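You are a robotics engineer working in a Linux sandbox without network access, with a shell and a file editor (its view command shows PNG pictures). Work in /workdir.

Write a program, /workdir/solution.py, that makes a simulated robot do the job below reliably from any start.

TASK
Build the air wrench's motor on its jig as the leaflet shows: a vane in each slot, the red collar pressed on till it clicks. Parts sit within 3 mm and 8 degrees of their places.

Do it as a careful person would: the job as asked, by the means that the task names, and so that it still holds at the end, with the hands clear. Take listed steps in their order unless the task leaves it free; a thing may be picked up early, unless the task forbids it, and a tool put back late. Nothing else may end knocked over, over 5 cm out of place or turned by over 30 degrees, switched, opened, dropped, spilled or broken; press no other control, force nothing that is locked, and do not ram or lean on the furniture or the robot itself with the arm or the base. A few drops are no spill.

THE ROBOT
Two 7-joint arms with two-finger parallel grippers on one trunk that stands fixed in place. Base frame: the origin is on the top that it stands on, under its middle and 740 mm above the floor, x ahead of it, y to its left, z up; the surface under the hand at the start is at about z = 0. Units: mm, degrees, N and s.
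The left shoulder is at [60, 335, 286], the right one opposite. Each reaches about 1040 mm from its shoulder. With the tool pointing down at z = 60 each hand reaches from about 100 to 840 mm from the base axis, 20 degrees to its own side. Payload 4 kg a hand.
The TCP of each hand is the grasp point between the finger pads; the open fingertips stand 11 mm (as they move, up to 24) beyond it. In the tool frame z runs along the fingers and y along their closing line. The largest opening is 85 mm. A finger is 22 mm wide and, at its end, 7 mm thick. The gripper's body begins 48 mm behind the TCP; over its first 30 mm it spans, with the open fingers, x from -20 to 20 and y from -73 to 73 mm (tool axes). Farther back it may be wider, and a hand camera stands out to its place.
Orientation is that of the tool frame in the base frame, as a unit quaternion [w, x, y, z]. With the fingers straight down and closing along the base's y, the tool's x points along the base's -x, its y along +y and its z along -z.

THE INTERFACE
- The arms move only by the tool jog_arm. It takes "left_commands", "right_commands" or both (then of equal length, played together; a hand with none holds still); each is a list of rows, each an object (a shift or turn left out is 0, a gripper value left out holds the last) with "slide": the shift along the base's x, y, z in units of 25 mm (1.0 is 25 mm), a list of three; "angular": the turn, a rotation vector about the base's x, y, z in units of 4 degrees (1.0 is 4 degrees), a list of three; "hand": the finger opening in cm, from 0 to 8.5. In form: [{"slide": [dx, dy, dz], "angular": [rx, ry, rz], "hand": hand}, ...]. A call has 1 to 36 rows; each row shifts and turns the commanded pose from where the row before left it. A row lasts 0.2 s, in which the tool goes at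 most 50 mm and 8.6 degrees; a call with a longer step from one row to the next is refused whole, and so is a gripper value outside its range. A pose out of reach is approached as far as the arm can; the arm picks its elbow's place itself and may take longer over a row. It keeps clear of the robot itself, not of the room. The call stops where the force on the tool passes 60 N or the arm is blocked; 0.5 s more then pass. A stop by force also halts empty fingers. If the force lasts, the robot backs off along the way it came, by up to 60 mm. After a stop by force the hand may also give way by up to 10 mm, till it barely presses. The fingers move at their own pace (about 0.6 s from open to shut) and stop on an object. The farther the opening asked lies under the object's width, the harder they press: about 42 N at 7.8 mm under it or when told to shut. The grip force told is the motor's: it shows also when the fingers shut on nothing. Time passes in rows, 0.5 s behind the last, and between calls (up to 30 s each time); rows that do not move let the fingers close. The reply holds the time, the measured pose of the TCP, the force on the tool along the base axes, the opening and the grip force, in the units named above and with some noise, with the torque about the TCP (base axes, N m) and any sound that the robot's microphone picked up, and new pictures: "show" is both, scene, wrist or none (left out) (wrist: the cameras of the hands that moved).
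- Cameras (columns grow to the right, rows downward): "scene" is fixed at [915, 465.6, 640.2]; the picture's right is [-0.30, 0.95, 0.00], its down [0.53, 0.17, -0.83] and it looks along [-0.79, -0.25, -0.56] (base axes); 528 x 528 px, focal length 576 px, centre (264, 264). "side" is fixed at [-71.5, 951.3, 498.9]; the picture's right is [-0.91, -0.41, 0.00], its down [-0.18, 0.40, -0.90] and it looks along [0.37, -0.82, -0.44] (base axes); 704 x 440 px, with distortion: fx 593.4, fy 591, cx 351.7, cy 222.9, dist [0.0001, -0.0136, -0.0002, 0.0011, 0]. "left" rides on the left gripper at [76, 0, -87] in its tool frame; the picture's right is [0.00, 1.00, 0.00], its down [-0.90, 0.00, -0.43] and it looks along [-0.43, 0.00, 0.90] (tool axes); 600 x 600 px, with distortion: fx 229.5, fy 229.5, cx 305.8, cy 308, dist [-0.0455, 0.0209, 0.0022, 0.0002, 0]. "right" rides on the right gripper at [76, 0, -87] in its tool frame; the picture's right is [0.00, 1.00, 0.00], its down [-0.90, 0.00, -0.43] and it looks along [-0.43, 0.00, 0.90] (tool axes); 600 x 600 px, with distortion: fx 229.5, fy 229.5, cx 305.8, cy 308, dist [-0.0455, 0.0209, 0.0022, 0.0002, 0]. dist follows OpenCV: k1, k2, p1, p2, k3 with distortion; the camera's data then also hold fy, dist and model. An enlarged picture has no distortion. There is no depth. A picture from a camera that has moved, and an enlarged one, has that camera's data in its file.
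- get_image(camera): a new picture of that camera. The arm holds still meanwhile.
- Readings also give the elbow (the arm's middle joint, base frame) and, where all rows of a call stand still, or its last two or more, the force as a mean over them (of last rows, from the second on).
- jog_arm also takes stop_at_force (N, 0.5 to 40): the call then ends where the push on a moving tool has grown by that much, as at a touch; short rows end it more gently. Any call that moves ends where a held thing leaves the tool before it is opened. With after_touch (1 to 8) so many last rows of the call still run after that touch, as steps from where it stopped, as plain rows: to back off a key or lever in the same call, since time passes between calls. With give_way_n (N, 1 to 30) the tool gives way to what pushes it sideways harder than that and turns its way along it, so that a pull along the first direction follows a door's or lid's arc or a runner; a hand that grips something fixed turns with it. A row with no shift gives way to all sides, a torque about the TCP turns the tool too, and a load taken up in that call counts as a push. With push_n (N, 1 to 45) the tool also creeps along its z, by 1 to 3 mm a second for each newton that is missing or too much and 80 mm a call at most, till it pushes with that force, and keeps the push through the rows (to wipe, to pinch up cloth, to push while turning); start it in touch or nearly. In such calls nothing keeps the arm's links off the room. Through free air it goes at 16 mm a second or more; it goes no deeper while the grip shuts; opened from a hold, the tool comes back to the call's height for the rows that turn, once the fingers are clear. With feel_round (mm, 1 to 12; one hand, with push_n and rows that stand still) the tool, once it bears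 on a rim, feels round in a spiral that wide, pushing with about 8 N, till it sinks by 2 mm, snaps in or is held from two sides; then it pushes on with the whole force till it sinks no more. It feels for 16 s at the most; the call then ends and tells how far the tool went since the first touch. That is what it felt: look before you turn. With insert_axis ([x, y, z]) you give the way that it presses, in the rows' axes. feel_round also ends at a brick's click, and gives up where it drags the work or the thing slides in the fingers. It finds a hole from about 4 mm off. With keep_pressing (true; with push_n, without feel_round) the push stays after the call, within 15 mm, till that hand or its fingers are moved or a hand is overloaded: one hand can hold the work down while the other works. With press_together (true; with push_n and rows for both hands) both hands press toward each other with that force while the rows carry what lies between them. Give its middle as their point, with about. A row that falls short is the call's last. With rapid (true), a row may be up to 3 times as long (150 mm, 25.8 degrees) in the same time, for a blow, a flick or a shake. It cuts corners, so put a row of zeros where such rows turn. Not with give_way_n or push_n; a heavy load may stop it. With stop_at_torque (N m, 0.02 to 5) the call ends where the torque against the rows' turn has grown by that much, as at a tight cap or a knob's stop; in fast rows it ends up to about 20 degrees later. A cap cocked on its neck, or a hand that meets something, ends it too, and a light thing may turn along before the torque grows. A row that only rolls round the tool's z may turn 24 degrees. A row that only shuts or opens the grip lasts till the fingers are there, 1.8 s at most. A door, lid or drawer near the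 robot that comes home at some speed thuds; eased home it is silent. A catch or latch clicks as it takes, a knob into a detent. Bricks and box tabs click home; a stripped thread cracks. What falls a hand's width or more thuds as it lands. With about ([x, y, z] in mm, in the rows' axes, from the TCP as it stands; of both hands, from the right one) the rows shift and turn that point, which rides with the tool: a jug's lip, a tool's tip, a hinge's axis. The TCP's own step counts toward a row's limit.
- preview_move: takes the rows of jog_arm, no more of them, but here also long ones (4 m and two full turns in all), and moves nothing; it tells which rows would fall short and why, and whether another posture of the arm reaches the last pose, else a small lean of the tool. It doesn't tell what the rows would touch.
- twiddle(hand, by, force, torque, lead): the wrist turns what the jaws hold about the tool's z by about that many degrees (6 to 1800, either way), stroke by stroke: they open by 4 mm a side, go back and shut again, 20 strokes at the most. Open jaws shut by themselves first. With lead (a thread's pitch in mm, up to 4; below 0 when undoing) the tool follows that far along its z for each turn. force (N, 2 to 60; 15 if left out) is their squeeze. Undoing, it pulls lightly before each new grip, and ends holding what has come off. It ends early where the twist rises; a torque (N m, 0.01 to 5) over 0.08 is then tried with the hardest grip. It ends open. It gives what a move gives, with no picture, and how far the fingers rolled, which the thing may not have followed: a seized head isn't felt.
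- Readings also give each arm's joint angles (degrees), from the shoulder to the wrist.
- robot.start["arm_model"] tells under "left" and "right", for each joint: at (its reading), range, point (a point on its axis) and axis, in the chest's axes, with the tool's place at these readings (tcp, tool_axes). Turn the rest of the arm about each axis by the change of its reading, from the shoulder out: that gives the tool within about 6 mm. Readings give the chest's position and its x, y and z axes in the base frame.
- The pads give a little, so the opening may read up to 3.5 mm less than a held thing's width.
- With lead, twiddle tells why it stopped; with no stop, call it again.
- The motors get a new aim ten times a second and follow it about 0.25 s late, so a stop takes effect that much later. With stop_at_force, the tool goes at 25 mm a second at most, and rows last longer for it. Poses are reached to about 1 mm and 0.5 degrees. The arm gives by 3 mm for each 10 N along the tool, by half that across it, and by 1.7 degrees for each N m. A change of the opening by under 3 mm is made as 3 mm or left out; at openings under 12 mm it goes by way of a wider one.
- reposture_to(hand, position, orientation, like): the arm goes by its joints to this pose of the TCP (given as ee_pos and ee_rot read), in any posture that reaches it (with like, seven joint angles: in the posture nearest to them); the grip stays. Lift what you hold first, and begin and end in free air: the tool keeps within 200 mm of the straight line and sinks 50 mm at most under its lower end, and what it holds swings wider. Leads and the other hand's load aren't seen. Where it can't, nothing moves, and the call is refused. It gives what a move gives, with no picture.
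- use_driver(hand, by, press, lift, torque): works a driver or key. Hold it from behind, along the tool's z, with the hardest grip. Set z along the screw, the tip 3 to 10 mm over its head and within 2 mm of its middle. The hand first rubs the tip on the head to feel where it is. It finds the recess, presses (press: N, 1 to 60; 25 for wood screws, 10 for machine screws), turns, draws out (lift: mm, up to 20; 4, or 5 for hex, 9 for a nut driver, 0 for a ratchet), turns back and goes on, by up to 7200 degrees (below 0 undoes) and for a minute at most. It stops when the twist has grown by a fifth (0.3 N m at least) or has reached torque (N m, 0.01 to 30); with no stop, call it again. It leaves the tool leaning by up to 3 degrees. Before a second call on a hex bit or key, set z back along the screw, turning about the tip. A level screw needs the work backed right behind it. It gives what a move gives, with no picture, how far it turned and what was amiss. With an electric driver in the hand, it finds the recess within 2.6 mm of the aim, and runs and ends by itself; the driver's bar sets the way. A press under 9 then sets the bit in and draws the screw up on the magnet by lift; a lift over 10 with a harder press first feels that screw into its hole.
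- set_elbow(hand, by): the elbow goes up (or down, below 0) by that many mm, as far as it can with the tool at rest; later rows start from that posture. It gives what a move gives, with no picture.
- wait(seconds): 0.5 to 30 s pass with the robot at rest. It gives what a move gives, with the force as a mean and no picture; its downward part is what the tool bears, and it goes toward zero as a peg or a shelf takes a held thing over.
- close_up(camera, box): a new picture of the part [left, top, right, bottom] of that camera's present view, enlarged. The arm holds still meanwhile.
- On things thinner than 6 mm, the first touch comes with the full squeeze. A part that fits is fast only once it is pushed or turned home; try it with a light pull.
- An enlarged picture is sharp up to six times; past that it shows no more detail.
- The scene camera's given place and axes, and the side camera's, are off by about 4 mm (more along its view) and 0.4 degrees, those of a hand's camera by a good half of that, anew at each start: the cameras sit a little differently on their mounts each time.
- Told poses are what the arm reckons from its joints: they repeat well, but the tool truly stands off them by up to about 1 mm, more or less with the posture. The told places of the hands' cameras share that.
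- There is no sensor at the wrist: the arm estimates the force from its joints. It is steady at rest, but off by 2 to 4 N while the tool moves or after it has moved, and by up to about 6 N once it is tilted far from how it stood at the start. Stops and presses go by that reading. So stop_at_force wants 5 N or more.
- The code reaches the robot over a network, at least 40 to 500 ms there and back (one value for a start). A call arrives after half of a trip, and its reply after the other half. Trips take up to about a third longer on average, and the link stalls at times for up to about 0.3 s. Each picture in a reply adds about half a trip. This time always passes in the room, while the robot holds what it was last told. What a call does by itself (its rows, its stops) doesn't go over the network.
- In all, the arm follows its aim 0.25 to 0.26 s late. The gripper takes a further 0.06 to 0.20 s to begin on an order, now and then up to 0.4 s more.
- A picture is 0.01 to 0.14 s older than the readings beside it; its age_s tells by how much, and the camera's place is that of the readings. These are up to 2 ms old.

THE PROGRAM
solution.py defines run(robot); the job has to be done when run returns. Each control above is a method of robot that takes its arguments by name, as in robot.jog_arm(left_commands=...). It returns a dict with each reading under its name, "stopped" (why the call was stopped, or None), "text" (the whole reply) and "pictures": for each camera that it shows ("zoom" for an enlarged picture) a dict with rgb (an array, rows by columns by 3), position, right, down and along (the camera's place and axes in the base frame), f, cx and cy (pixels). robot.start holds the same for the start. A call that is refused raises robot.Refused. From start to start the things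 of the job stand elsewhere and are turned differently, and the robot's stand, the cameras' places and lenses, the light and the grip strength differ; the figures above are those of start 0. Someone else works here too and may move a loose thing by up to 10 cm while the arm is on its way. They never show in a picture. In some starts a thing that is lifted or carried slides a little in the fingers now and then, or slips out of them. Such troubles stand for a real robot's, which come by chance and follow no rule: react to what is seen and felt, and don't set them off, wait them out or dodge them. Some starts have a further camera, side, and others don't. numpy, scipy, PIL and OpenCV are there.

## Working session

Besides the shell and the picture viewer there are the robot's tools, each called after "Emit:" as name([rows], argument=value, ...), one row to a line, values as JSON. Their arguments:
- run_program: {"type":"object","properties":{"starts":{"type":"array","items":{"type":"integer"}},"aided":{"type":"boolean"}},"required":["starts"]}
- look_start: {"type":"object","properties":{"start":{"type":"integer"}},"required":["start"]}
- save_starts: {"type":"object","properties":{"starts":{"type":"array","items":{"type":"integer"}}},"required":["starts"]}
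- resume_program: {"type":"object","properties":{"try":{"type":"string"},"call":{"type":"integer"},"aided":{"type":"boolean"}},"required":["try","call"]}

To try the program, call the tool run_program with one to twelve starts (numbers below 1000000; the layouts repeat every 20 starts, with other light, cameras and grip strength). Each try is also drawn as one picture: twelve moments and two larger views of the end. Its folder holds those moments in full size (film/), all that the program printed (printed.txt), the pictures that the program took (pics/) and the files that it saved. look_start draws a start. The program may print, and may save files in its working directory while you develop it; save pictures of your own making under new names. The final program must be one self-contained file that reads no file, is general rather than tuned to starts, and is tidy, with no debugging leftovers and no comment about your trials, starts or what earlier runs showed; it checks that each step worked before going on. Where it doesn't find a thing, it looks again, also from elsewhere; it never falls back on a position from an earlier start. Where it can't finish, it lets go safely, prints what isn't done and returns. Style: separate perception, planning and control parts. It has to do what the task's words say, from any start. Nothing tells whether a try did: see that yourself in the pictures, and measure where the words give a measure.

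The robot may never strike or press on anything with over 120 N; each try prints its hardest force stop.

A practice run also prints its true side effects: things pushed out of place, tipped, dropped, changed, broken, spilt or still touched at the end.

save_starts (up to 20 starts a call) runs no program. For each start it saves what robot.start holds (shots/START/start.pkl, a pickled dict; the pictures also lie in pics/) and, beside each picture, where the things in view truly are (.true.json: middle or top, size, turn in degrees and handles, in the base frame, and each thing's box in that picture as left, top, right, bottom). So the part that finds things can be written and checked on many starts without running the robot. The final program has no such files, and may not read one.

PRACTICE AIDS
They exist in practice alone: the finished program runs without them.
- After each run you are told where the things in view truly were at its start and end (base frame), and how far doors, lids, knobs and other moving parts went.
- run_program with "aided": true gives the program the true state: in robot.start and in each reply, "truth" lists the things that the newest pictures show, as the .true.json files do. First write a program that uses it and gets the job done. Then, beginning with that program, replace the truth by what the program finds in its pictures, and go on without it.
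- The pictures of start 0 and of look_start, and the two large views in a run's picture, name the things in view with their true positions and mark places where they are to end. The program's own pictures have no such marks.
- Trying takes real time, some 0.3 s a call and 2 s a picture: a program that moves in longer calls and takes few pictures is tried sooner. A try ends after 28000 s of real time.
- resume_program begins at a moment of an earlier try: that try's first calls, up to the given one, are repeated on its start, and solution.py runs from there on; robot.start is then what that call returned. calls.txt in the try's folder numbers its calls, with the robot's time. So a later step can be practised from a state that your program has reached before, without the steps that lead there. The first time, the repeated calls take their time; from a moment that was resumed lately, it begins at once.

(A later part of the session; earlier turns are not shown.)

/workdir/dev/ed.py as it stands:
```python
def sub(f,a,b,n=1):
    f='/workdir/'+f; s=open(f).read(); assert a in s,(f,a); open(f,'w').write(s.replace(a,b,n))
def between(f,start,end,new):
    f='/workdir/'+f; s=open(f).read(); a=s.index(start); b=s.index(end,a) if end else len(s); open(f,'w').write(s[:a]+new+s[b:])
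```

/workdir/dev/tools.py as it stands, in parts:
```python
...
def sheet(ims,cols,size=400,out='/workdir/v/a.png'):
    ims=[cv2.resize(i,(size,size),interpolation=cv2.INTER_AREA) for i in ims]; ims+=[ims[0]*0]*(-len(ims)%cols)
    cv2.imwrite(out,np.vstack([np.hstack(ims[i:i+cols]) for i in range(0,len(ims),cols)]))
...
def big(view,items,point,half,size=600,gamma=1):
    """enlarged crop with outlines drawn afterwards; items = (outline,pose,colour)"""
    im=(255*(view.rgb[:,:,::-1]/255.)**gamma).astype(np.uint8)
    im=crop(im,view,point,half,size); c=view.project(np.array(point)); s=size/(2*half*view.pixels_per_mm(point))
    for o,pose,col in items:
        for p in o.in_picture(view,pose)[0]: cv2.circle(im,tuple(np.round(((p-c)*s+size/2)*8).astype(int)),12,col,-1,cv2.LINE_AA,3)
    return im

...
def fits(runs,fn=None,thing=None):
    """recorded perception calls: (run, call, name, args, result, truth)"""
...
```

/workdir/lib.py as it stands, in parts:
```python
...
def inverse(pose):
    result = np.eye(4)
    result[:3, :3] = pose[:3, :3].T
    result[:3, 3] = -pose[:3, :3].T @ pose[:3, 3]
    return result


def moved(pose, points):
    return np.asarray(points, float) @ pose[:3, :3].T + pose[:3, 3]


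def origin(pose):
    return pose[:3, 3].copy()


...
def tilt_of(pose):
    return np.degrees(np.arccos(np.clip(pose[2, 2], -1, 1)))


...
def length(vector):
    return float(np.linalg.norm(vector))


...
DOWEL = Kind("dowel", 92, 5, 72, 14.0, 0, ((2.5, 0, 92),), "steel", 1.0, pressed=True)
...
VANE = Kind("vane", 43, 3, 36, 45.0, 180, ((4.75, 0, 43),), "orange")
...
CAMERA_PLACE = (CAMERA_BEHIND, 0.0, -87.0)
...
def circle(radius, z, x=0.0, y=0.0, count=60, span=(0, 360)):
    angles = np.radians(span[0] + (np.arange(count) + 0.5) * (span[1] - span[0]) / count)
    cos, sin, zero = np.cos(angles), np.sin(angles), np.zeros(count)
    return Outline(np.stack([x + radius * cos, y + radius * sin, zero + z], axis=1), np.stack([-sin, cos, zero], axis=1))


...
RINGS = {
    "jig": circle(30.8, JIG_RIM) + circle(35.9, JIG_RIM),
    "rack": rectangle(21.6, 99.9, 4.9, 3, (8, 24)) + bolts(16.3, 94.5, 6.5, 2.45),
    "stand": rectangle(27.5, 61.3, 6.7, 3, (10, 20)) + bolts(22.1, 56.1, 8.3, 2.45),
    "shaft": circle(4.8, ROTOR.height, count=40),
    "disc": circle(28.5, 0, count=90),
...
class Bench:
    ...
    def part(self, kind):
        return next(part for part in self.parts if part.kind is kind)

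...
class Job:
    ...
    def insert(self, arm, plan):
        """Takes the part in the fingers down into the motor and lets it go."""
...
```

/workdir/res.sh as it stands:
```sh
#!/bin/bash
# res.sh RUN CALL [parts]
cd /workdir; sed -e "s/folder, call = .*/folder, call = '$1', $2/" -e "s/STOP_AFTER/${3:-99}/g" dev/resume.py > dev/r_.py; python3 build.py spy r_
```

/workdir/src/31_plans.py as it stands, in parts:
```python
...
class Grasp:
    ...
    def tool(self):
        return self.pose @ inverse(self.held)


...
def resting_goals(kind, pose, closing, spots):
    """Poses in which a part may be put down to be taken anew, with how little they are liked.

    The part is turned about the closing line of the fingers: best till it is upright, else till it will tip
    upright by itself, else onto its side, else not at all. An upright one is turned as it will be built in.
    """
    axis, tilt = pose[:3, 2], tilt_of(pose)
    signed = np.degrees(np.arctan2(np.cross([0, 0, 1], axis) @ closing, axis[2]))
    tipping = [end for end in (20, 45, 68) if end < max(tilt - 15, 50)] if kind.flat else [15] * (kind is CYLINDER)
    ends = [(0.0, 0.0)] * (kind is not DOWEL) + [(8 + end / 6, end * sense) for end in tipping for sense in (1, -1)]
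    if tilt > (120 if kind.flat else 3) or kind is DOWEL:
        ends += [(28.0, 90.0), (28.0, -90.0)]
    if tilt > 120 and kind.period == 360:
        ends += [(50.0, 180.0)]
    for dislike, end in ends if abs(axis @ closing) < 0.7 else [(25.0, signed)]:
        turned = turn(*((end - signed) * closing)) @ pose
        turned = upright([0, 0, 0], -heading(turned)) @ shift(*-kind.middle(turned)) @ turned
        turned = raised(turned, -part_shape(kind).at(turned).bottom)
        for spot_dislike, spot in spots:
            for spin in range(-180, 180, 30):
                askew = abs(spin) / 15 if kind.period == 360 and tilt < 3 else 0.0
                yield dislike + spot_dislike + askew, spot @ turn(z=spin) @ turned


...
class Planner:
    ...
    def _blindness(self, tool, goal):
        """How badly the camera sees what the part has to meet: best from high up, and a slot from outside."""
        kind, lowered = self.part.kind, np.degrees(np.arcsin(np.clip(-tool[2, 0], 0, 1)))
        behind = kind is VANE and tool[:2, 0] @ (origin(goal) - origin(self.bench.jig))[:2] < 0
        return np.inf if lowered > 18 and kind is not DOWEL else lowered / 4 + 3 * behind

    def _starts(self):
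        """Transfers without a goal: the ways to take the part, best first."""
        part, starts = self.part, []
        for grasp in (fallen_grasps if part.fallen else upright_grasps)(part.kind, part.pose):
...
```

```bash
cd /workdir && for r in runs/07[01]_start* runs/06[68]_start*; do echo "$r $(grep -m1 '^plan' $r/log.txt | cut -c1-60) | $(grep -m1 '^hold' $r/log.txt | cut -c1-150)"; done; grep -n "def true_hold\|def truly\|def reference" -A14 dev/spy.py | head -60
```

```text
runs/070_start141 plan left 2.0 lean 0 0 width 5 19.0 goal [317.83 159.9   14. | hold [ 0.13  0.26 97.14] moved [-0.4   0.26  0.54] [-0.09 -0.31 -0.  ] fit 0.93 true ([0.1, -0.3, -0.6], 0) tilt 0.1
runs/070_start144 plan right 0.4 lean 0 0 width 5 19.0 goal [218.05 109.96  14 | hold [-0.42  0.08 97.27] moved [-0.52  0.08 -0.43] [ 0.01 -0.39  0.  ] fit 0.89 true ([-0.2, 0.7, -0.1], 0) tilt 0.31
runs/070_start145 plan right 0.0 lean 0 0 width 5 19.0 goal [267.56  10.28  14 | hold [-0.4  -0.08 97.62] moved [-0.29 -0.08  0.22] [ 0.03 -0.21  0.  ] fit 0.96 true ([0.7, -0.2, -0.2], 0) tilt 0.25
runs/070_start156 plan right 0.0 lean 0 0 width 5 19.0 goal [267.94  10.01  14 | hold [-0.15 -0.13 96.27] moved [-0.44 -0.13 -0.83] [ 0.01 -0.32  0.  ] fit 0.93 true ([-0.6, -0.0, 0.0], 0) tilt 0.31
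runs/070_start157 plan right 0.0 lean 0 0 width 5 19.0 goal [267.76   9.15  14 | hold [-0.98  0.21 97.  ] moved [-0.47  0.21 -0.1 ] [-0.   -0.37 -0.  ] fit 0.92 true ([-0.2, -0.3, -0.2], 0) tilt 0.24
runs/070_start159 plan right 0.0 lean 0 0 width 5 19.0 goal [267.9    9.96  14 | hold [ 0.72 -0.12 96.27] moved [ 0.05 -0.12  0.18] [0.01 0.03 0.  ] fit 0.96 true ([0.0, -0.3, -0.9], 0) tilt 0.23
runs/071_start146 plan right 0.0 lean 0 0 width 5 19.0 goal [268.35   9.8   14 | hold [ 0.28  0.07 97.69] moved [0.13 0.07 0.8 ] [-0.08  0.1   0.  ] fit 0.89 true ([0.5, -0.5, -0.8], 0) tilt 0.18
runs/071_start149 plan right 0.0 lean 0 0 width 5 19.0 goal [267.95   9.8   14 | hold [-0.48  0.27 96.7 ] moved [-0.55  0.27 -0.3 ] [-0.1  -0.41 -0.  ] fit 0.9 true ([-0.7, 0.1, 0.2], 0) tilt 0.42
runs/071_start163 plan right 0.0 lean 0 0 width 5 19.0 goal [268.06  10.42  14 | hold [ 0.39  0.14 96.31] moved [-0.38  0.14 -0.39] [-0.  -0.3 -0. ] fit 0.89 true ([-0.7, -0.4, 0.2], 0) tilt 0.34
runs/071_start172 plan right 0.0 lean 0 0 width 5 19.0 goal [ 324.77 -156.49   | hold [-0.14 -0.11 96.5 ] moved [-0.4  -0.11  0.2 ] [ 0.08 -0.38  0.  ] fit 0.9 true ([-0.2, 1.0, 0.1], 0) tilt 0.53
runs/071_start176 plan right 0.0 lean 0 0 width 5 19.0 goal [267.86  10.25  14 | 
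runs/071_start178 plan left 2.1 lean 0 0 width 5 19.0 goal [317.8  160.21  14. | hold [ 0.04 -0.09 96.38] moved [-0.35 -0.09 -0.82] [ 0.1  -0.27  0.  ] fit 0.92 true ([-1.0, -0.7, 0.4], 0) tilt 0.4
runs/066_start140 plan left 2.5 lean 0 0 width 5 19.0 goal [317.73 259.69  14. | hold [-0.82 -0.09 96.48] moved [-0.8  -0.09 -0.42] [-0.02 -0.6  -0.  ] fit 0.66 true ([-0.5, 0.2, 0.3], 0) tilt 0.66
runs/066_start142 plan left 2.0 lean 0 0 width 5 19.0 goal [317.97 160.15  14. | hold [-0.46  0.26 97.66] moved [-0.67  0.26  0.26] [ 0.1  -0.53  0.  ] fit 0.91 true ([0.4, -0.3, -0.3], 0) tilt 0.29
runs/066_start143 plan right 0.0 lean 0 0 width 5 19.0 goal [267.77   9.33  14 | hold [-0.07  0.18 97.5 ] moved [-0.21  0.18 -0.3 ] [ 0.08 -0.17  0.  ] fit 0.95 true ([0.4, -0.7, 0.8], 0) tilt 0.23
runs/066_start147 plan left 2.0 lean 0 0 width 5 19.0 goal [318.19 160.2   14. | hold [ 0.11  0.31 97.08] moved [-0.    0.31 -0.32] [ 0.01 -0.04  0.  ] fit 0.89 true ([0.2, 0.2, 0.0], 0) tilt 0.07
runs/066_start148 plan left 2.5 lean 0 0 width 5 19.0 goal [317.5  259.89  14. | hold [ 1.37 -0.08 98.18] moved [-0.   -0.08  1.18] [ 0.02 -0.01 -0.  ] fit 0.93 true ([-0.5, 0.5, 0.1], 1) tilt 0.21
runs/066_start158 plan left 2.0 lean 0 0 width 5 19.0 goal [317.76 160.98  14. | hold [-0.06 -0.2  96.78] moved [-0.44 -0.2  -0.32] [ 0.11 -0.34  0.  ] fit 0.93 true ([0.1, 0.3, -0.1], 0) tilt 0.36
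runs/068_start150 plan left 2.0 lean 0 0 width 5 19.0 goal [317.69 160.35  14. | hold [ 0.08  0.08 96.28] moved [-0.18  0.08 -0.22] [ 0.06 -0.18  0.  ] fit 0.96 true ([-0.0, -0.4, 0.2], 0) tilt 0.09
runs/068_start151 plan left 2.0 lean 0 0 width 5 19.0 goal [317.71 159.09  14. | hold [ 0.23 -0.   97.93] moved [-0.23 -0.    0.73] [-0.02 -0.2  -0.  ] fit 0.95 true ([-0.2, -0.5, -0.9], 0) tilt 0.3
runs/068_start152 plan right 0.0 lean 0 0 width 5 19.0 goal [ 323.29 -157.13   | hold [-0.    0.1  94.49] moved [-0.51  0.1  -1.31] [ 0.07 -0.47  0.  ] fit 0.94 true ([0.2, -0.5, 0.3], 0) tilt 0.12
runs/068_start153 plan left 2.0 lean 0 0 width 5 19.0 goal [318.18 160.11  14. | hold [-1.3   0.08 98.2 ] moved [-0.34  0.08  1.  ] [ 0.05 -0.28  0.  ] fit 0.98 true ([0.5, 0.2, -0.8], 0) tilt 0.27
runs/068_start154 plan right 0.0 lean 0 0 width 5 19.0 goal [268.25  10.13  14 | hold [-0.4   0.25 97.01] moved [-0.3   0.25  0.21] [-0.01 -0.24 -0.  ] fit 0.93 true ([-0.9, 0.5, -0.4], 0) tilt 0.13
runs/068_start155 plan right 0.0 lean 0 0 width 5 19.0 goal [268.17   9.45  14 | hold [-0.87  0.2  98.11] moved [-0.19  0.2   0.91] [ 0.04 -0.15  0.  ] fit 0.86 true ([-0.7, -0.4, -0.9], 0) tilt 0.36
74:def reference(job, arm):
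75-    kind = arm.load.kind
76-    return None
77-    middle, radius = part_shape(kind).at(arm.pose @ arm.held).ball
78-    held, fit = measure_held(arm.camera.close(middle, min(2 * radius + 25, 100)), kind, arm.pose, arm.held, arm.opening)
79-    return origin(held) - origin(arm.held), rotation_vector(held @ inverse(arm.held)), round(float(fit), 2)
80-
81-_view_init = View.__init__
82-def _init(self, picture, correction, mat=None):
83-    _view_init(self, picture, correction, mat); self.source = (picture.get("file"), correction, self.mat)
84-View.__init__ = _init
85-def _plain(x):
86-    if isinstance(x, View): return ("view", *x.source, [("view", *t.source) for t in x.takes[1:]])
87-    if isinstance(x, Kind): return ("kind", x.name)
88-    if isinstance(x, Shape): return ("shape", x.frames, x.halves, x.rounds)
```

```bash
cd /workdir && python3 - <<'E'
import sys; sys.path.insert(0,'dev')
from ed import *
sub('src/31_plans.py','''        kind, lowered = self.part.kind, np.degrees(np.arcsin(np.clip(-tool[2, 0], 0, 1)))
        behind = kind is VANE and tool[:2, 0] @ (origin(goal) - origin(self.bench.jig))[:2] < 0
        return np.inf if lowered > 18 and kind is not DOWEL else lowered / 4 + 3 * behind
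''','''        kind, lowered = self.part.kind, np.degrees(np.arcsin(np.clip(-tool[2, 0], 0, 1)))
        if kind is DOWEL:    # it is best held in line with the fingers, and can't be measured end on
            eye = moved(inverse(goal) @ tool, CAMERA_PLACE) - [0, 0, kind.height / 2]
            return lowered / 4 + (180 - tilt_of(tool)) / 10 + max(0.0, 26 - np.degrees(np.arccos(eye[2] / length(eye))))
        behind = kind is VANE and tool[:2, 0] @ (origin(goal) - origin(self.bench.jig))[:2] < 0
        return np.inf if lowered > 18 else lowered / 4 + 3 * behind
''')
sub('src/31_plans.py','''    if tilt > 120 and kind.period == 360:
        ends += [(50.0, 180.0)]
''','''    if tilt > 120 and kind.period == 360:
        ends += [(50.0, 180.0)]
    if kind is DOWEL:    # with its foot on the bench it sinks the rest of the way
        ends += [(60 - end / 3, end * sense) for end in (60, 30) for sense in (1, -1)]
''')
E
./res.sh 071_start176 71 2; python3 dev/plan_test.py dowel 16 3 2>&1 | tail -30 | cut -c1-200
```

```text
16 r14/l25,65 r13/l25,65 r14/l25,65 r17/l25,65 r19/l25,65 l20/l25,65 r51/l25,65 l19/l25,65 r13/l25,65 l14/l25,65 45s
3 l14/l25,65 l14/l25,65 r18/l25,65 l16/l35,55 l14/l25,65 l14/l25,65 l14/l25,65 r21/l25,65 l24/l25,65 l15/l25,65 53s
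```

Emit:
resume_program(try="071_start176", call=71, aided=true)

```text
start 176: the program ran to its end; ended at 508 s after 256 calls; force stops 0; side effects: none; picture: runs/074_start176/film.png
truly, at the start (base frame, mm): long dowel middle [315.0, 160.0, 54.0], turned -90.0 degrees; bronze end plate middle [29.0, -106.0, 8.0], turned -81.0 degrees; slotted rotor middle [244.0, 307.0, 40.0], turned 84.0 degrees; motor cylinder middle [217.0, 146.0, 24.0], turned 70.0 degrees; fibre vane middle [200.0, -110.0, 30.0], turned -90.0 degrees; fibre vane middle [200.0, -140.0, 30.0], turned -90.0 degrees; fibre vane middle [200.0, -170.0, 30.0], turned -90.0 degrees; fibre vane middle [200.0, -200.0, 30.0], turned -90.0 degrees; fibre vane middle [200.0, -230.0, 30.0], turned -90.0 degrees; fibre vane middle [200.0, -260.0, 30.0], turned -90.0 degrees; alloy end plate middle [111.0, 43.0, 6.0], turned 133.0 degrees; rotor bearing middle [135.0, -220.0, 4.0], turned 144.0 degrees; snap collar middle [391.0, -255.0, 5.0], turned 24.0 degrees; leaflet middle [500.0, 42.0, 133.0], turned -96.0 degrees; tool oil tin middle [607.0, -550.0, 55.0], turned -76.0 degrees
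truly, at the end (base frame, mm): long dowel middle [267.0, 10.0, 60.0], turned 53.0 degrees; bronze end plate middle [245.0, 10.0, 38.0], turned -90.0 degrees; slotted rotor middle [244.0, 307.0, 40.0], turned 84.0 degrees; motor cylinder middle [217.0, 146.0, 24.0], turned 70.0 degrees; fibre vane middle [200.0, -110.0, 30.0], turned -90.0 degrees; fibre vane middle [200.0, -140.0, 30.0], turned -90.0 degrees; fibre vane middle [200.0, -170.0, 30.0], turned -90.0 degrees; fibre vane middle [200.0, -200.0, 30.0], turned -90.0 degrees; fibre vane middle [200.0, -230.0, 30.0], turned -90.0 degrees; fibre vane middle [200.0, -260.0, 30.0], turned -90.0 degrees; alloy end plate middle [111.0, 43.0, 6.0], turned 133.0 degrees; rotor bearing middle [135.0, -220.0, 4.0], turned 144.0 degrees; snap collar middle [391.0, -255.0, 5.0], turned 24.0 degrees; leaflet middle [500.0, 42.0, 133.0], turned -96.0 degrees
dowel: can't see how it sits in the fingers
dowel: can't see how it sits in the fingers
dowel: can't see how it sits in the fingers
dowel: it didn't go in
dowel: can't see how it sits in the fingers
dowel: can't see how it sits in the fingers
dowel: can't see how it sits in the fingers
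dowel: it isn't in the motor
```

```bash
cd /workdir && grep -v "^  #" runs/074_start176/log.txt | cut -c1-190 | head -70; grep -n "close_up" runs/074_start176/log.txt | head -14 | cut -c1-80
```

```text
== dowel 0.0 @71 cpu 1 
planted (array([313.79, 158.67,   8.29]), np.float64(5.238259354577167), ([0.8, 0.9, -0.1], 5))
plan right 0.7 lean 0 5 width 5.0 19.0 goal [267.86  10.25  14.  ] 0
touch False at -1.34 advance 0.14
ref None
hold [-0.51 -4.93 83.75] moved [ 2.42 -0.2   4.72] [-0.15  2.62  0.2 ] fit 0.5 true ([0.3, 1.6, -4.4], 5) tilt 2.34
SETBACK can't see how it sits in the fingers
== dowel 0.0 @95 cpu 17 
hold [-8.15 -4.42 80.63] moved [-5.22  0.31  1.59] [-0.45 -5.14 -0.43] fit 0.42 true ([1.3, 1.6, -2.4], 4) tilt 5.14
SETBACK can't see how it sits in the fingers
== dowel 0.0 @100 cpu 18 
hold [-1.6  -5.42 83.1 ] moved [ 1.34 -0.69  4.07] [0.38 1.53 0.14] fit 0.41 true ([0.4, 1.5, -4.4], 4) tilt 1.75
SETBACK can't see how it sits in the fingers
== dowel 0.0 @105 cpu 19 dow(26,-27,89 y6 t4)
hold [-11.54  -4.75  85.21] moved [-8.6  -0.03  6.18] [-0.31 -8.48 -0.71] fit 0.55 true ([2.4, 1.7, -7.3], 4) tilt 8.48
mark jig [-0.03 -0.12  0.  ] -0.02 fit 0.9
hold [-10.7   -4.93  81.02] moved [ 0.84 -0.18 -4.19] [0.27 0.02 0.05] fit 0.67 true ([1.2, 1.6, -3.1], 11) tilt 0.26
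SETBACK it didn't go in
== dowel 0.0 @117 cpu 20 dow(24,1,172 y6 t10)
hold [-9.51 -5.16 82.24] moved [ 1.18 -0.23  1.22] [0.13 1.33 0.13] fit 0.37 true ([2.0, 1.1, -4.1], 10) tilt 1.24
SETBACK can't see how it sits in the fingers
== dowel 0.0 @122 cpu 21 
hold [-8.61 -5.   82.05] moved [ 2.09 -0.07  1.03] [0.01 2.08 0.16] fit 0.42 true ([1.3, 1.8, -4.0], 10) tilt 2.0
SETBACK can't see how it sits in the fingers
== dowel 0.0 @127 cpu 21 
hold [-6.92 -5.69 84.71] moved [ 3.78 -0.76  3.68] [0.44 4.19 0.41] fit 0.29 true ([1.2, 1.7, -6.4], 10) tilt 3.93
SETBACK can't see how it sits in the fingers
== dowel 0.0 @132 cpu 22 dow(26,-27,92 y6 t10)
hold [-11.7   -3.71  79.75] moved [-1.01  1.22 -1.27] [-0.65 -1.21 -0.23] fit 0.5 true ([1.6, 1.3, -2.0], 10) tilt 1.4
mark jig [0.13 0.06 0.  ] -0.03 fit 0.95
hold [-11.08  -3.62  80.03] moved [0.62 0.09 0.28] [-0.16  0.67  0.01] fit 0.69 true ([1.5, 0.7, -1.5], 11) tilt 0.61
hold [-13.24  -4.01  81.77] moved [-2.16 -0.39  1.74] [ 0.17 -1.72 -0.07] fit 0.7 true ([2.5, 0.6, -4.6], 10) tilt 1.18
lowered [267.81   9.55  24.99] [267.99  10.29  14.  ]
touch -3.14
pressed -3 False
SETBACK it isn't in the motor
== dowel 0.0 @152 cpu 24 
planted None
hunches []
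suspects []
hunches []
suspects [('dowel', [248.0, -60.0, 0.0])]
inspect dowel [247.72 -60.29   0.  ] -> [255.3  -41.16  26.88] axis [-0.01  0.84  0.54] fit 0.17 true ([-0.3, -5.8, -2.9], 119)
hunches []
suspects []
hunches []
suspects [('dowel', [263.0, -63.0, 0.0])]
hunches []
suspects []
hunches []
suspects [('dowel', [249.0, -26.0, 12.0])]
inspect dowel [248.68 -25.98  12.04] -> [255.1  -33.67  32.3 ] axis [-0.    0.84  0.54] fit 0.1 true ([-0.1, -13.3, -8.3], 119)
hunches []
suspects []
hunches []
suspects [('dowel', [259.0, -61.0, 0.0]), ('dowel', [260.0, -26.0, 10.0])]
hunches []
suspects []
hunches []
suspects []
hunches []
suspects []
planted None
hunches []
suspects []
hunches []
suspects [('dowel', [254.0, -67.0, 0.0])]
inspect dowel [254.17 -67.26   0.  ] -> [254.12 -43.78  24.55] axis [-0.01  0.87  0.49] fit 0.25 true ([0.9, -3.2, -0.6], 119)
plan left 13.3 lean 35 26 width 5.0 19.0 goal [267.86  10.25  14.  ] 0
touch False at -2.21 advance 0.11
2:  #72 close_up ['pics/090_zoom.png']
4:  #75 close_up ['pics/094_zoom.png']
6:  #78 close_up ['pics/097_zoom.png']
8:  #81 close_up ['pics/100_zoom.png']
21:  #93 close_up ['pics/115_zoom.png']
23:  #95 close_up ['pics/117_zoom.png']
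28:  #98 close_up ['pics/120_zoom.png']
30:  #100 close_up ['pics/122_zoom.png']
35:  #103 close_up ['pics/126_zoom.png']
37:  #105 close_up ['pics/128_zoom.png']
42:  #108 close_up ['pics/131_zoom.png']
44:  #110 close_up ['pics/133_zoom.png']
46:  #111 close_up ['pics/135_zoom.png']
51:  #115 close_up ['pics/139_zoom.png']
```

```bash
cd /workdir && sed -n 1,60p dev/tools.py | cut -c1-170; sed -n 1,285p src/41_scout.py
```

```text
import sys,json,glob,time; sys.path.insert(0,'/workdir')
from lib import *
np.set_printoptions(precision=2,suppress=True,linewidth=170)
def pic(f):
    d=json.load(open(f.replace('.png','.json'))); d['rgb']=cv2.imread(f)[:,:,::-1].copy(); return d
def draw(view,outline,pose,im=None,col=(0,255,0)):
    im=view.rgb[:,:,::-1].copy() if im is None else im
    for p in outline.in_picture(view,pose)[0]: cv2.circle(im,tuple(np.round((p-.5)*8).astype(int)),8,col,-1,cv2.LINE_AA,3)
    return im
def sheet(ims,cols,size=400,out='/workdir/v/a.png'):
    ims=[cv2.resize(i,(size,size),interpolation=cv2.INTER_AREA) for i in ims]; ims+=[ims[0]*0]*(-len(ims)%cols)
    cv2.imwrite(out,np.vstack([np.hstack(ims[i:i+cols]) for i in range(0,len(ims),cols)]))
def truth(s):
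    T={}
    for f in glob.glob(f'/workdir/shots/{s%20}/pics/*.true.json'):
        for t in json.load(open(f))['things']: T[t['name']]=t
    d=T['long dowel']; jig=upright([*d['centre'][:2],0],d['yaw']+90)@shift(-70,-150)
    return T,jig
def ortho(v,P,z,half,res=.2):
    gx=np.arange(-half[0],half[0],res)+res/2; gy=np.arange(-half[1],half[1],res)+res/2
    X,Y=np.meshgrid(gx,gy); pts=moved(P,np.dstack([X,Y,X*0+z]))
    return View.sample(v.rgb,v.project(pts))[:,:,::-1].copy()
def shapefit(views,poses,build,p0,names,free=(0,1,5),win=(.9,.5,.35),show=None):
    """joint fit of shape parameters and per-view pose"""
    n=len(p0); k=len(free); x=np.r_[p0,np.zeros(k*len(views))]
    def P(x,i):
        m=np.zeros(6); m[list(free)]=x[n+k*i:n+k*i+k]; return poses[i]@screw(m)
    for w in win:
        E=[]
        for i,v in enumerate(views):
            o=build(*x[:n]); px,nm=o.in_picture(v,P(x,i)); sc=v.pixels_per_mm(moved(P(x,i),o.points[0])); off,wt=edge_offsets(v,px,nm,max(2,w*sc)); E.append((px+off[:,Non
        def err(x):
            o=build(*x[:n]); return np.concatenate([((v.project(moved(P(x,i),o.points))-e[0])*e[1]).sum(1)*e[2]/e[3]/.08 for i,(v,e) in enumerate(zip(views,E))]+[(x-np.r_
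        x=least_squares(err,x,loss='cauchy').x
    print(dict(zip(names.split(),np.round(x[:n],2).tolist()))); o=build(*x[:n])
    for i,v in enumerate(views): print('  ',origin(P(x,i)),round(heading(P(x,i)),1),round(support(v,o,P(x,i),.25),2))
    return [draw(v,o,P(x,i)) for i,v in enumerate(views)]
import pickle
def at_state(run,call,side,picture):
    """view, tool pose, state for a picture taken after this checkpoint"""
    folder=glob.glob(f'/workdir/runs/{run}*')[0]
    st=pickle.load(open(f'{folder}/state_{call:04d}.pkl','rb')); d,load,corr,mat=st['arms'][side]
    v=View(pic(f'{folder}/pics/{picture:03d}_zoom.png'),corr,mat)
    class R: pass
    r=R(); r.start=pickle.load(open(st['start'],'rb')); arm=Arm(r,side)
    return v,v.told@inverse(arm.camera.mount),st
def crop(im,view,point,half,size=600):
    c=view.project(np.array(point)); h=half*view.pixels_per_mm(point); s=size/(2*h)
    return cv2.warpAffine(im,np.array([[s,0,size/2-s*(c[0]-.5)],[0,s,size/2-s*(c[1]-.5)]]),(size,size),flags=cv2.INTER_CUBIC)
def big(view,items,point,half,size=600,gamma=1):
    """enlarged crop with outlines drawn afterwards; items = (outline,pose,colour)"""
    im=(255*(view.rgb[:,:,::-1]/255.)**gamma).astype(np.uint8)
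    im=crop(im,view,point,half,size); c=view.project(np.array(point)); s=size/(2*half*view.pixels_per_mm(point))
    for o,pose,col in items:
        for p in o.in_picture(view,pose)[0]: cv2.circle(im,tuple(np.round(((p-c)*s+size/2)*8).astype(int)),12,col,-1,cv2.LINE_AA,3)
    return im

KINDS={k.name:k for k in (DOWEL,BRONZE,ROTOR,CYLINDER,VANE,ALLOY,BEARING,COLLAR)}
def _real(x):
    if isinstance(x,list): return [_real(e) for e in x]


# ======================================================================================
# Control: looking
# ======================================================================================

class Unfinished(Exception):
    """The job can't be taken any further."""


class Scout:
    """Takes the hands' cameras to where they see what the job needs to know."""

    def __init__(self, crew):
        self.crew, self.bench = crew, crew.bench
        self.inspected = []    # the kinds and places that the present search has looked into
        self.least_fit = 0.0   # how well it wants a fallen part to fit the pictures

    def survey(self):
        """Finds the jig and the leaflet, calibrates both cameras on the jig, and finds all the parts."""
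        self._get_bearings()
        for side, sense in (("left", 1), ("right", -1)):
            self._calibrate(self.crew.use(side))
            for y in (110, 330):
                self._scan_from(origin(self.bench.jig @ shift(y=sense * y)), [self._spot_upright], 290, (90, 270))
        self.search(origin(self.bench.jig))

    def search(self, around, fell=False, mistaken=False):
        """Looks for all that is missing, first near the given place and then all over the bench.

        If that fails it looks once more, from other places and content with less. Till then it
        passes over what is at the very place, if that may have been mistaken for the part.
        """
        self.inspected = [(kind, around) for kind in self._missing() if mistaken]
        for self.least_fit, xs, farthest in ((0.33, (-130, 110), 400), (0.22, (-220, 0, 200), 480)):
            self._look_into_holes(around)
            self._look_on_motor(around)
            if fell:
                self._scan_from(around, [self._spot_fallen])
            grid = [origin(self.bench.jig @ shift(x, y)) for x in xs for y in range(-farthest, farthest + 1, 160)]
            for place in [around] + sorted(grid, key=lambda place: length((place - around)[:2])):
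                self._scan_from(place, [self._spot_upright, self._spot_fallen])
            self.inspected = []
        if self._missing():
            raise Unfinished("can't find the " + ", ".join(getattr(thing, "name", thing) for thing in self._missing()))

    def _missing(self):
        """The fixtures and kinds of parts that aren't found yet; the vanes and the dowel come with their fixtures."""
        fixtures = {name: kind for name, kind in (("rack", VANE), ("stand", DOWEL)) if name not in self.bench.fixtures}
        return [*fixtures] + [part.kind for part in self.bench.parts if part.pose is None and part.kind not in fixtures.values()]

    def _worth_a_look(self, thing, place):
        return thing in self._missing() and not any(thing is other and length((place - seen)[:2]) < 20 for other, seen in self.inspected)

    def _look(self, arm):
        """A wide picture, without the tall things that hide the bench."""
        view = arm.camera.wide()
        view.hide([outline for shape in self.crew.obstacles(arm) for outline in shape.outlines
                   if outline[:, 2].max() > TRAVEL_HEIGHT])
        return view

    def _recognise(self, arm, hunch):
        middle, radius = hunch.shape.ball
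        return recognise(arm.camera.close(middle, 2 * radius + 35), hunch, [arm.shape().at(arm.pose)])

    def _get_bearings(self):
        """Finds the jig and the leaflet. Till then the hands stay high and only draw back."""
        arms, fixtures = list(self.crew.arms.values()), self.bench.fixtures
        views, starts = [arm.camera.latest for arm in arms], [arm.pose for arm in arms]
        for x, aside in ((310, 0), (250, 120), (250, -120)):
            for arm, start in zip(arms, starts):
                arm.follow(straight(arm.aim, pointing_down([x, start[1, 3] + aside, 320], heading(start)), 35))
                views.append(self._look(arm))
            middle = np.mean([origin(start) for start in starts], axis=0)
            for hunch in hunches(Map(views, (x, middle[1]), (330, 500), 3.0), "jig", self.bench.robot):
                if "jig" not in fixtures:
                    pose = self._recognise(min(arms, key=lambda arm: apart(arm.pose, hunch.pose)), hunch)
                    fixtures.update({} if pose is None else {"jig": pose})
            if "jig" in fixtures:
                plan = Map(views, origin(self.bench.jig @ shift(x=100)), (420, 560), 4.0, unseen=0.5)
                score, pose = plan.find(PATTERNS["leaflet"], heading(self.bench.jig) + np.arange(-20, 21, 2))[0]
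                note("leaflet", score, origin(pose @ shift(x=96.5)), heading(pose))
                if score > 0.1:
                    fixtures["leaflet"] = pose
                    return
        raise Unfinished("can't find the jig and the leaflet")

    def _calibrate(self, arm):
        views, jigs = [], []
        centre = origin(self.bench.jig)
        azimuth = bearing_of(centre - arm.reach.shoulder)
        for roll in (60, 140, 220, 300)[::1 if arm.roll < 180 else -1]:
            tool = pointing_down([*centre[:2], 150], azimuth + roll) @ shift(x=-25)
            if not self._go(arm, tool):
                continue
            if not views:
                arm.camera.wide()
            view = arm.camera.close(centre + [0, 0, 20], 150)
            jig, fit = measure_jig(view, self.bench.jig, SMALL_TURNS)
            note("cal", origin(jig), heading(jig), fit)
            if fit > GOOD_FIT:
                views.append(view)
                jigs.append(jig)
        if len(views) < 2:
            raise Unfinished(f"can't calibrate the {arm.side} camera")
        arm.camera.correction, arm.camera.jig = calibrate(views, jigs)
        self.bench.fixtures["jig"] = arm.camera.jig
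        note("CAL", arm.side, origin(arm.camera.correction), rotation_vector(arm.camera.correction), origin(self.bench.jig))

    def _go(self, arm, tool):
        """Travels to a pose that can be done without. Tells whether it got there."""
        try:
            if arm.reach.strain(tool) < np.inf:
                self.crew.travel(arm, tool)
                return True
        except Setback as setback:
            print(setback)
        return False

    def _scan_from(self, place, spotters, height=210, yaws=range(0, 360, 30)):
        """If anything is missing, looks for it from above this place."""
        if not self._missing():
            return
        found = viewpoints(place, height, self.crew.reaches, self.bench.things(), heading(self.bench.jig) + np.array(yaws))
        for _, side, tool in sorted(found, key=lambda each: each[0] + 3 * (each[1] != self.crew.busy))[:3]:
            arm = self.crew.use(side)
            if self._go(arm, tool):
                if arm.opening < 80:
                    arm.grip(85)
                view = self._look(arm)
                for spot in spotters:
                    spot(arm, view)
                return

    def _spot_upright(self, arm, view):
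        plan = Map([view], origin(view.pose), np.full(2, 0.8 * view.pose[2, 3]))
        found = [hunch for thing in set(self._missing()) - {DOWEL, VANE}
                 for hunch in hunches(plan, thing, self.bench.things(), heading(self.bench.jig))]
        note("hunches", [(getattr(h.thing, "name", h.thing)[:5], round(h.score, 2), *origin(h.pose)[:2].round().tolist()) for h in sorted(found, key=lambda hunch: -hunch.score) if h.score > 0.02])
        for hunch in sorted(found, key=lambda hunch: -hunch.score):
            if (hunch.score > 0.06 and self._worth_a_look(hunch.thing, origin(hunch.pose))
                    and hunch.shape.gaps(self.bench.things()).min() > -6):
                pose = self._recognise(arm, hunch)
                if pose is not None:
                    self.bench.enter(hunch.thing, pose)

    def _look_into_holes(self, around):
        """A dowel that was lost near the jig or its stand may be in the hole there."""
        for name, mouth in (("jig", [PIN_OFFSET, 0, JIG_FLOOR]), ("stand", [0, STAND_POCKET, STAND_TOP])):
            hole = moved(self.bench.fixtures[name], mouth) if DOWEL in self._missing() else None
            if hole is not None and length((hole - around)[:2]) < 90:
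                arm = self.crew.use(self.crew.busy)
                bolts = BOLT_SHAPES[name].at(self.bench.fixtures[name])    # their heads look like the dowel's top
                pose = find_planted([arm.camera.close(hole + [0, 0, 84], 55).without(bolts) for _ in self._around(arm, hole)], hole)
                note("planted", None if pose is None else (origin(pose), tilt_of(pose), true_offset(DOWEL, pose, np.eye(4))))
                if pose is not None:
                    self.bench.enter(DOWEL, pose)

    def _look_on_motor(self, around):
        """A bearing that was lost above the motor may lie on top of it, where only its seal stands out."""
        top = moved(self.bench.jig, [0, 0, ROTOR.top])
        if BEARING in self._missing() and length(top - around) < 50:
            arm = self.crew.use(self.crew.busy)
            pose = find_seal([arm.camera.close(top, 80) for _ in self._around(arm, top)], top)
            note("seal", None if pose is None else (origin(pose), tilt_of(pose), true_offset(BEARING, pose, np.eye(4))))
            if pose is not None:
                self.bench.enter(BEARING, settled(BEARING, pose, [], self.bench.motor()))

    def _evidence(self, view, kind):
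        hands = [(arm.shape().at(arm.pose), "any") for arm in self.crew.arms.values()]
        return Evidence(view, kind, self.bench.scenery() + hands, cells=300 if view.lens is not None else 150)

    def _spot_fallen(self, arm, view):
        if any(thing in FIXTURE_SHAPES for thing in self._missing()):
            return
        suspects = [(kind, place) for kind in dict.fromkeys(self._missing()) for place in self._evidence(view, kind).suspects()[:3]]
        note("suspects", [(kind.name[:5], place.round().tolist()) for kind, place in suspects])
        for kind, place in suspects:
            if self._worth_a_look(kind, place):
                self.inspected.append((kind, place))
                pose = self._inspect(arm, kind, place)
                if pose is not None:
                    self.bench.enter(kind, pose)

    def _inspect(self, arm, kind, place):
        """The pose of a part that lies at this place, from three sides; None if there is no such part."""
        evidence, girth = [], max(kind.bulk)[0]
        middle, size = place + [0, 0, 5 + girth / 2], 2 * part_shape(kind).ball[1] + girth + 60
        for azimuth in heading(arm.aim) + np.array([60, 180, 300, 0, 240, 120]):
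            tool = vantage(place, azimuth, arm.reach, self.crew.obstacles(arm), arm.roll) if len(evidence) < 3 else None
            if tool is not None and self._go(arm, tool):
                evidence.append(self._evidence(arm.camera.close(middle, size), kind))
        if len(evidence) < 2:
            return None
        views, solids = [each.view for each in evidence], self.bench.holders() + self.bench.motor()
        pose, fit = find_fallen(evidence, kind, place)
        standing = None if kind in (DOWEL, VANE) or fit < 0.1 else find_standing(views, kind, kind.middle(pose), solids)
        pose, fit = (settled(kind, pose, views, solids), fit) if standing is None else (standing, 1.0)
        note("inspect", kind.name, place, "->", kind.middle(pose), "axis", pose[:3, 2], "fit", fit, "true", true_offset(kind, pose, np.eye(4)))
        return pose if fit > self.least_fit else None

    def confirm(self, arm, part):
        """From just above an upright part, measures where exactly it is. None if it isn't there."""
        kind = part.kind
        view = arm.camera.close(origin(part.pose @ shift(z=kind.height)), 2 * max(kind.bulk)[0] + 30)
        pose, fit = measure_level(view, kind, part.pose, 6, [arm.shape().at(arm.pose)])
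        colours = likeness(view, PATTERNS[kind][:1], pose if tilt_of(pose) < 90 else kind.turned_over(pose))
        note("confirm", origin(pose), heading(pose), "was", origin(part.pose), heading(part.pose), "fit", fit, "colours", colours)
        return pose if fit > GOOD_FIT and colours > 0.02 else None

    def view_of_load(self, arm):
        middle, radius = part_shape(arm.load.kind).at(arm.held).ball
        return arm.camera.close(moved(arm.pose, middle), min(2 * radius + 25, 100))

    def check_hold(self, arm, earlier=()):
        """Measures how the part sits in the fingers now, and gives its pose. Earlier views help to tell it from its background."""
        kind, view = arm.load.kind, self.view_of_load(arm)
        view.takes += earlier
        held, fit = measure_held(view, kind, arm.pose, arm.held, arm.opening, self.bench.motor())
        note("hold", origin(held), "moved", origin(held) - origin(arm.held), rotation_vector(held @ inverse(arm.held)), "fit", fit, "true", true_offset(kind, arm.pose @ held, arm.pose), "tilt", tilt_of(arm.pose @ held))
        if fit < GOOD_FIT:
            raise Setback("can't see how it sits in the fingers")
        arm.held = held
        return arm.pose @ held

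    def _view_of_top(self, arm, thing, pose):
        edges = moved(pose, outline_of(thing).points)
        return arm.camera.close(edges.mean(axis=0), np.ptp(edges, axis=0).max() + 28)

    def sight(self, arm, mark):
        """From above the motor, measures the jig, the rotor's shaft or a part that is built in."""
        part, expected = self.bench.mark(mark)
        pose, fit = measure(self._view_of_top(arm, mark, expected), mark, expected, 6 if mark is DOWEL else 3,
                            any_turns(ROTOR) if mark is ROTOR else SMALL_TURNS,
                            [arm.shape().at(arm.pose), *self.bench.motor(without=part)])
        note("mark", getattr(mark, "name", mark), origin(inverse(expected) @ pose), heading(inverse(expected) @ pose), "fit", fit)
        if fit < GOOD_FIT or (mark is not DOWEL and apart(pose, expected) > 2.5):
            raise Setback(f"can't see the {getattr(mark, 'name', mark)} in its place")
        return pose

    def _around(self, arm, centre):
        """Takes the camera to one place above this point after another, beginning with where it is."""
        if length((origin(arm.pose) - centre)[:2]) < 90:
            yield
        for swing, ahead in ((60, 20), (-60, 20), (0, CAMERA_BEHIND)):
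            if self._go_over(arm, centre, swing, ahead):
                yield

    def _go_over(self, arm, centre, swing, ahead):
        yaw = bearing_of(centre - arm.reach.shoulder) + np.clip(arm.roll, 160, 200) + swing
        return self._go(arm, pointing_down([*centre[:2], 155], yaw) @ shift(x=-ahead))

    def check_seat(self, arm, part, fell):
        """The pose of a part that was let go or fell into the motor, or None if it isn't to be seen there.

        If it seems to stand proud, a second look decides.
        """
        kind, seat, seen = part.kind, self.bench.seat(part), None
        for _ in self._around(arm, origin(self.bench.jig)):
            if kind is VANE and fell and abs(origin(inverse(seat) @ arm.pose @ arm.camera.mount)[1]) < 25:
                continue    # from in line with it, an empty slot shows the bronze plate and looks full
            view = self._view_of_top(arm, kind, seat)
            pose, fit = measure_built(view, kind, seat, [arm.shape().at(arm.pose), *self.bench.motor(without=part)])
            colours = likeness(view, PATTERNS[kind][:1], pose)
            note("seat", origin(inverse(seat) @ pose), rotation_vector(inverse(seat) @ pose), "fit", fit, "colours", colours)
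            if (fit > GOOD_FIT and colours > 0.6) if kind is VANE else (fit > 0.65 and colours > 0.02):
                if is_home(kind, pose) or seen is not None:
                    return pose
                seen = pose
        return seen

    def check_vanes(self, arm):
        """For the angle of each filled slot, how far the vane stands out of it, as seen from straight above."""
        if not any(self._go_over(arm, origin(self.bench.jig), swing, CAMERA_BEHIND) for swing in (0, 60, -60)):
            raise Setback("can't look down into the rotor")
        play = self.sight(arm, ROTOR) @ inverse(self.bench.seat(self.bench.part(ROTOR)))
        view, vanes = arm.camera.close(origin(self.bench.jig) + [0, 0, VANE.top], 70), {}
        for vane in (part for part in self.bench.parts if part.kind is VANE and part.inserted):
            seat = play @ self.bench.seat(vane)
            pose, fit = measure_built(view, VANE, seat, [arm.shape().at(arm.pose)])
            if fit < GOOD_FIT:
                raise Setback("can't see every vane in its slot")
            vanes[vane.angle] = (inverse(seat) @ pose)[0, 3]
        note("vanes", {angle: round(float(out), 1) for angle, out in vanes.items()}, "rotor", heading(play))
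        return vanes
```

```bash
cd /workdir && sed -n 60,90p dev/tools.py | cut -c1-200; cat > /tmp/t.py <<'E'
import sys; sys.path.insert(0,'/workdir/dev')
from tools import *
ims=[]
for run in ('074_start176','070_start156'):
  n=0
  for rec in fits(run,'measure_held','dowel'):
    print(len(rec), [type(x).__name__ for x in rec])
    break
E
python3 /tmp/t.py
```

```text
    if isinstance(x,list): return [_real(e) for e in x]
    if isinstance(x,tuple) and x and isinstance(x[0],str):
        if x[0]=='view': v=View(pic(x[1]),x[2],x[3]); v.file=x[1]; v.takes+=_real(x[4]) if len(x)>4 else []; return v
        if x[0]=='kind': return KINDS[x[1]]
        if x[0]=='shape': return Shape(x[1],x[2],x[3],[np.zeros((1,3))])
        if x[0]=='hunch': return Hunch(_real(x[1]),x[2],x[-1])
        if x[0]=='evidence': return Evidence(_real(x[1]),_real(x[2]),[(_real(s),c) for s,c in x[3]],x[4])
    if isinstance(x,tuple) and x==LOOSE: return LOOSE
    return x
def fits(runs,fn=None,thing=None):
    """recorded perception calls: (run, call, name, args, result, truth)"""
    for f in sorted(glob.glob(f'/workdir/runs/{runs}*/fits.pkl')):
        with open(f,'rb') as s:
            while True:
                try: name,n,args,res,tr=pickle.load(s)
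                except EOFError: break
                t=args[1][1] if args[1][0]=='hunch' else args[1]; t=t if isinstance(t,str) else t[1]
                if (fn is None or name==fn) and (thing is None or t.startswith(thing)): yield f.split('/')[-2],n,name,_real(args),res,tr
def bench_at(run,n):
    f=max(x for x in glob.glob(glob.glob(f'/workdir/runs/{run}*')[0]+'/state_*.pkl') if int(x[-8:-4])<=n) if any(int(x[-8:-4])<=n for x in glob.glob(glob.glob(f'/workdir/runs/{run}*')[0]+'/state_*.pkl
    st=pickle.load(open(f,'rb')); b=Bench([(60,335,286),(60,-335,286)]); b.fixtures=st['fixtures']
    for p,s in zip(b.parts,st['parts']): p.pose,_,p.built,p.inserted=s
    return b
def solids_at(run,n):
    b=bench_at(run,n); return b.holders()+b.motor()
6 ['str', 'int', 'str', 'list', 'tuple', 'list']
6 ['str', 'int', 'str', 'list', 'tuple', 'list']
```

```bash
cd /workdir && cat > /tmp/t.py <<'E'
import sys; sys.path.insert(0,'/workdir/dev')
from tools import *
ims=[]
for run,cnt in (('074_start176',3),('073_start176',1),('070_start156',1),('066_start140',1)):
  for k,(r,n,name,args,res,tr) in enumerate(fits(run,'measure_held','dowel')):
    if k>=cnt: break
    view,kind,tool,held=args[:4]
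    o=RINGS[DOWEL]+circle(2.5,91,count=16)+circle(2.5,1,count=16)
    items=[(o,tool@held,(255,128,0)),(o,tool@res[0],(0,255,0))]
    ims+= [big(view,items,moved(tool@held,[0,0,91]),9,300,0.5), big(view,items,moved(tool@held,[0,0,1]),14,300,0.7)]
sheet(ims,4,300)
E
python3 /tmp/t.py
```

```text
(no output)
```

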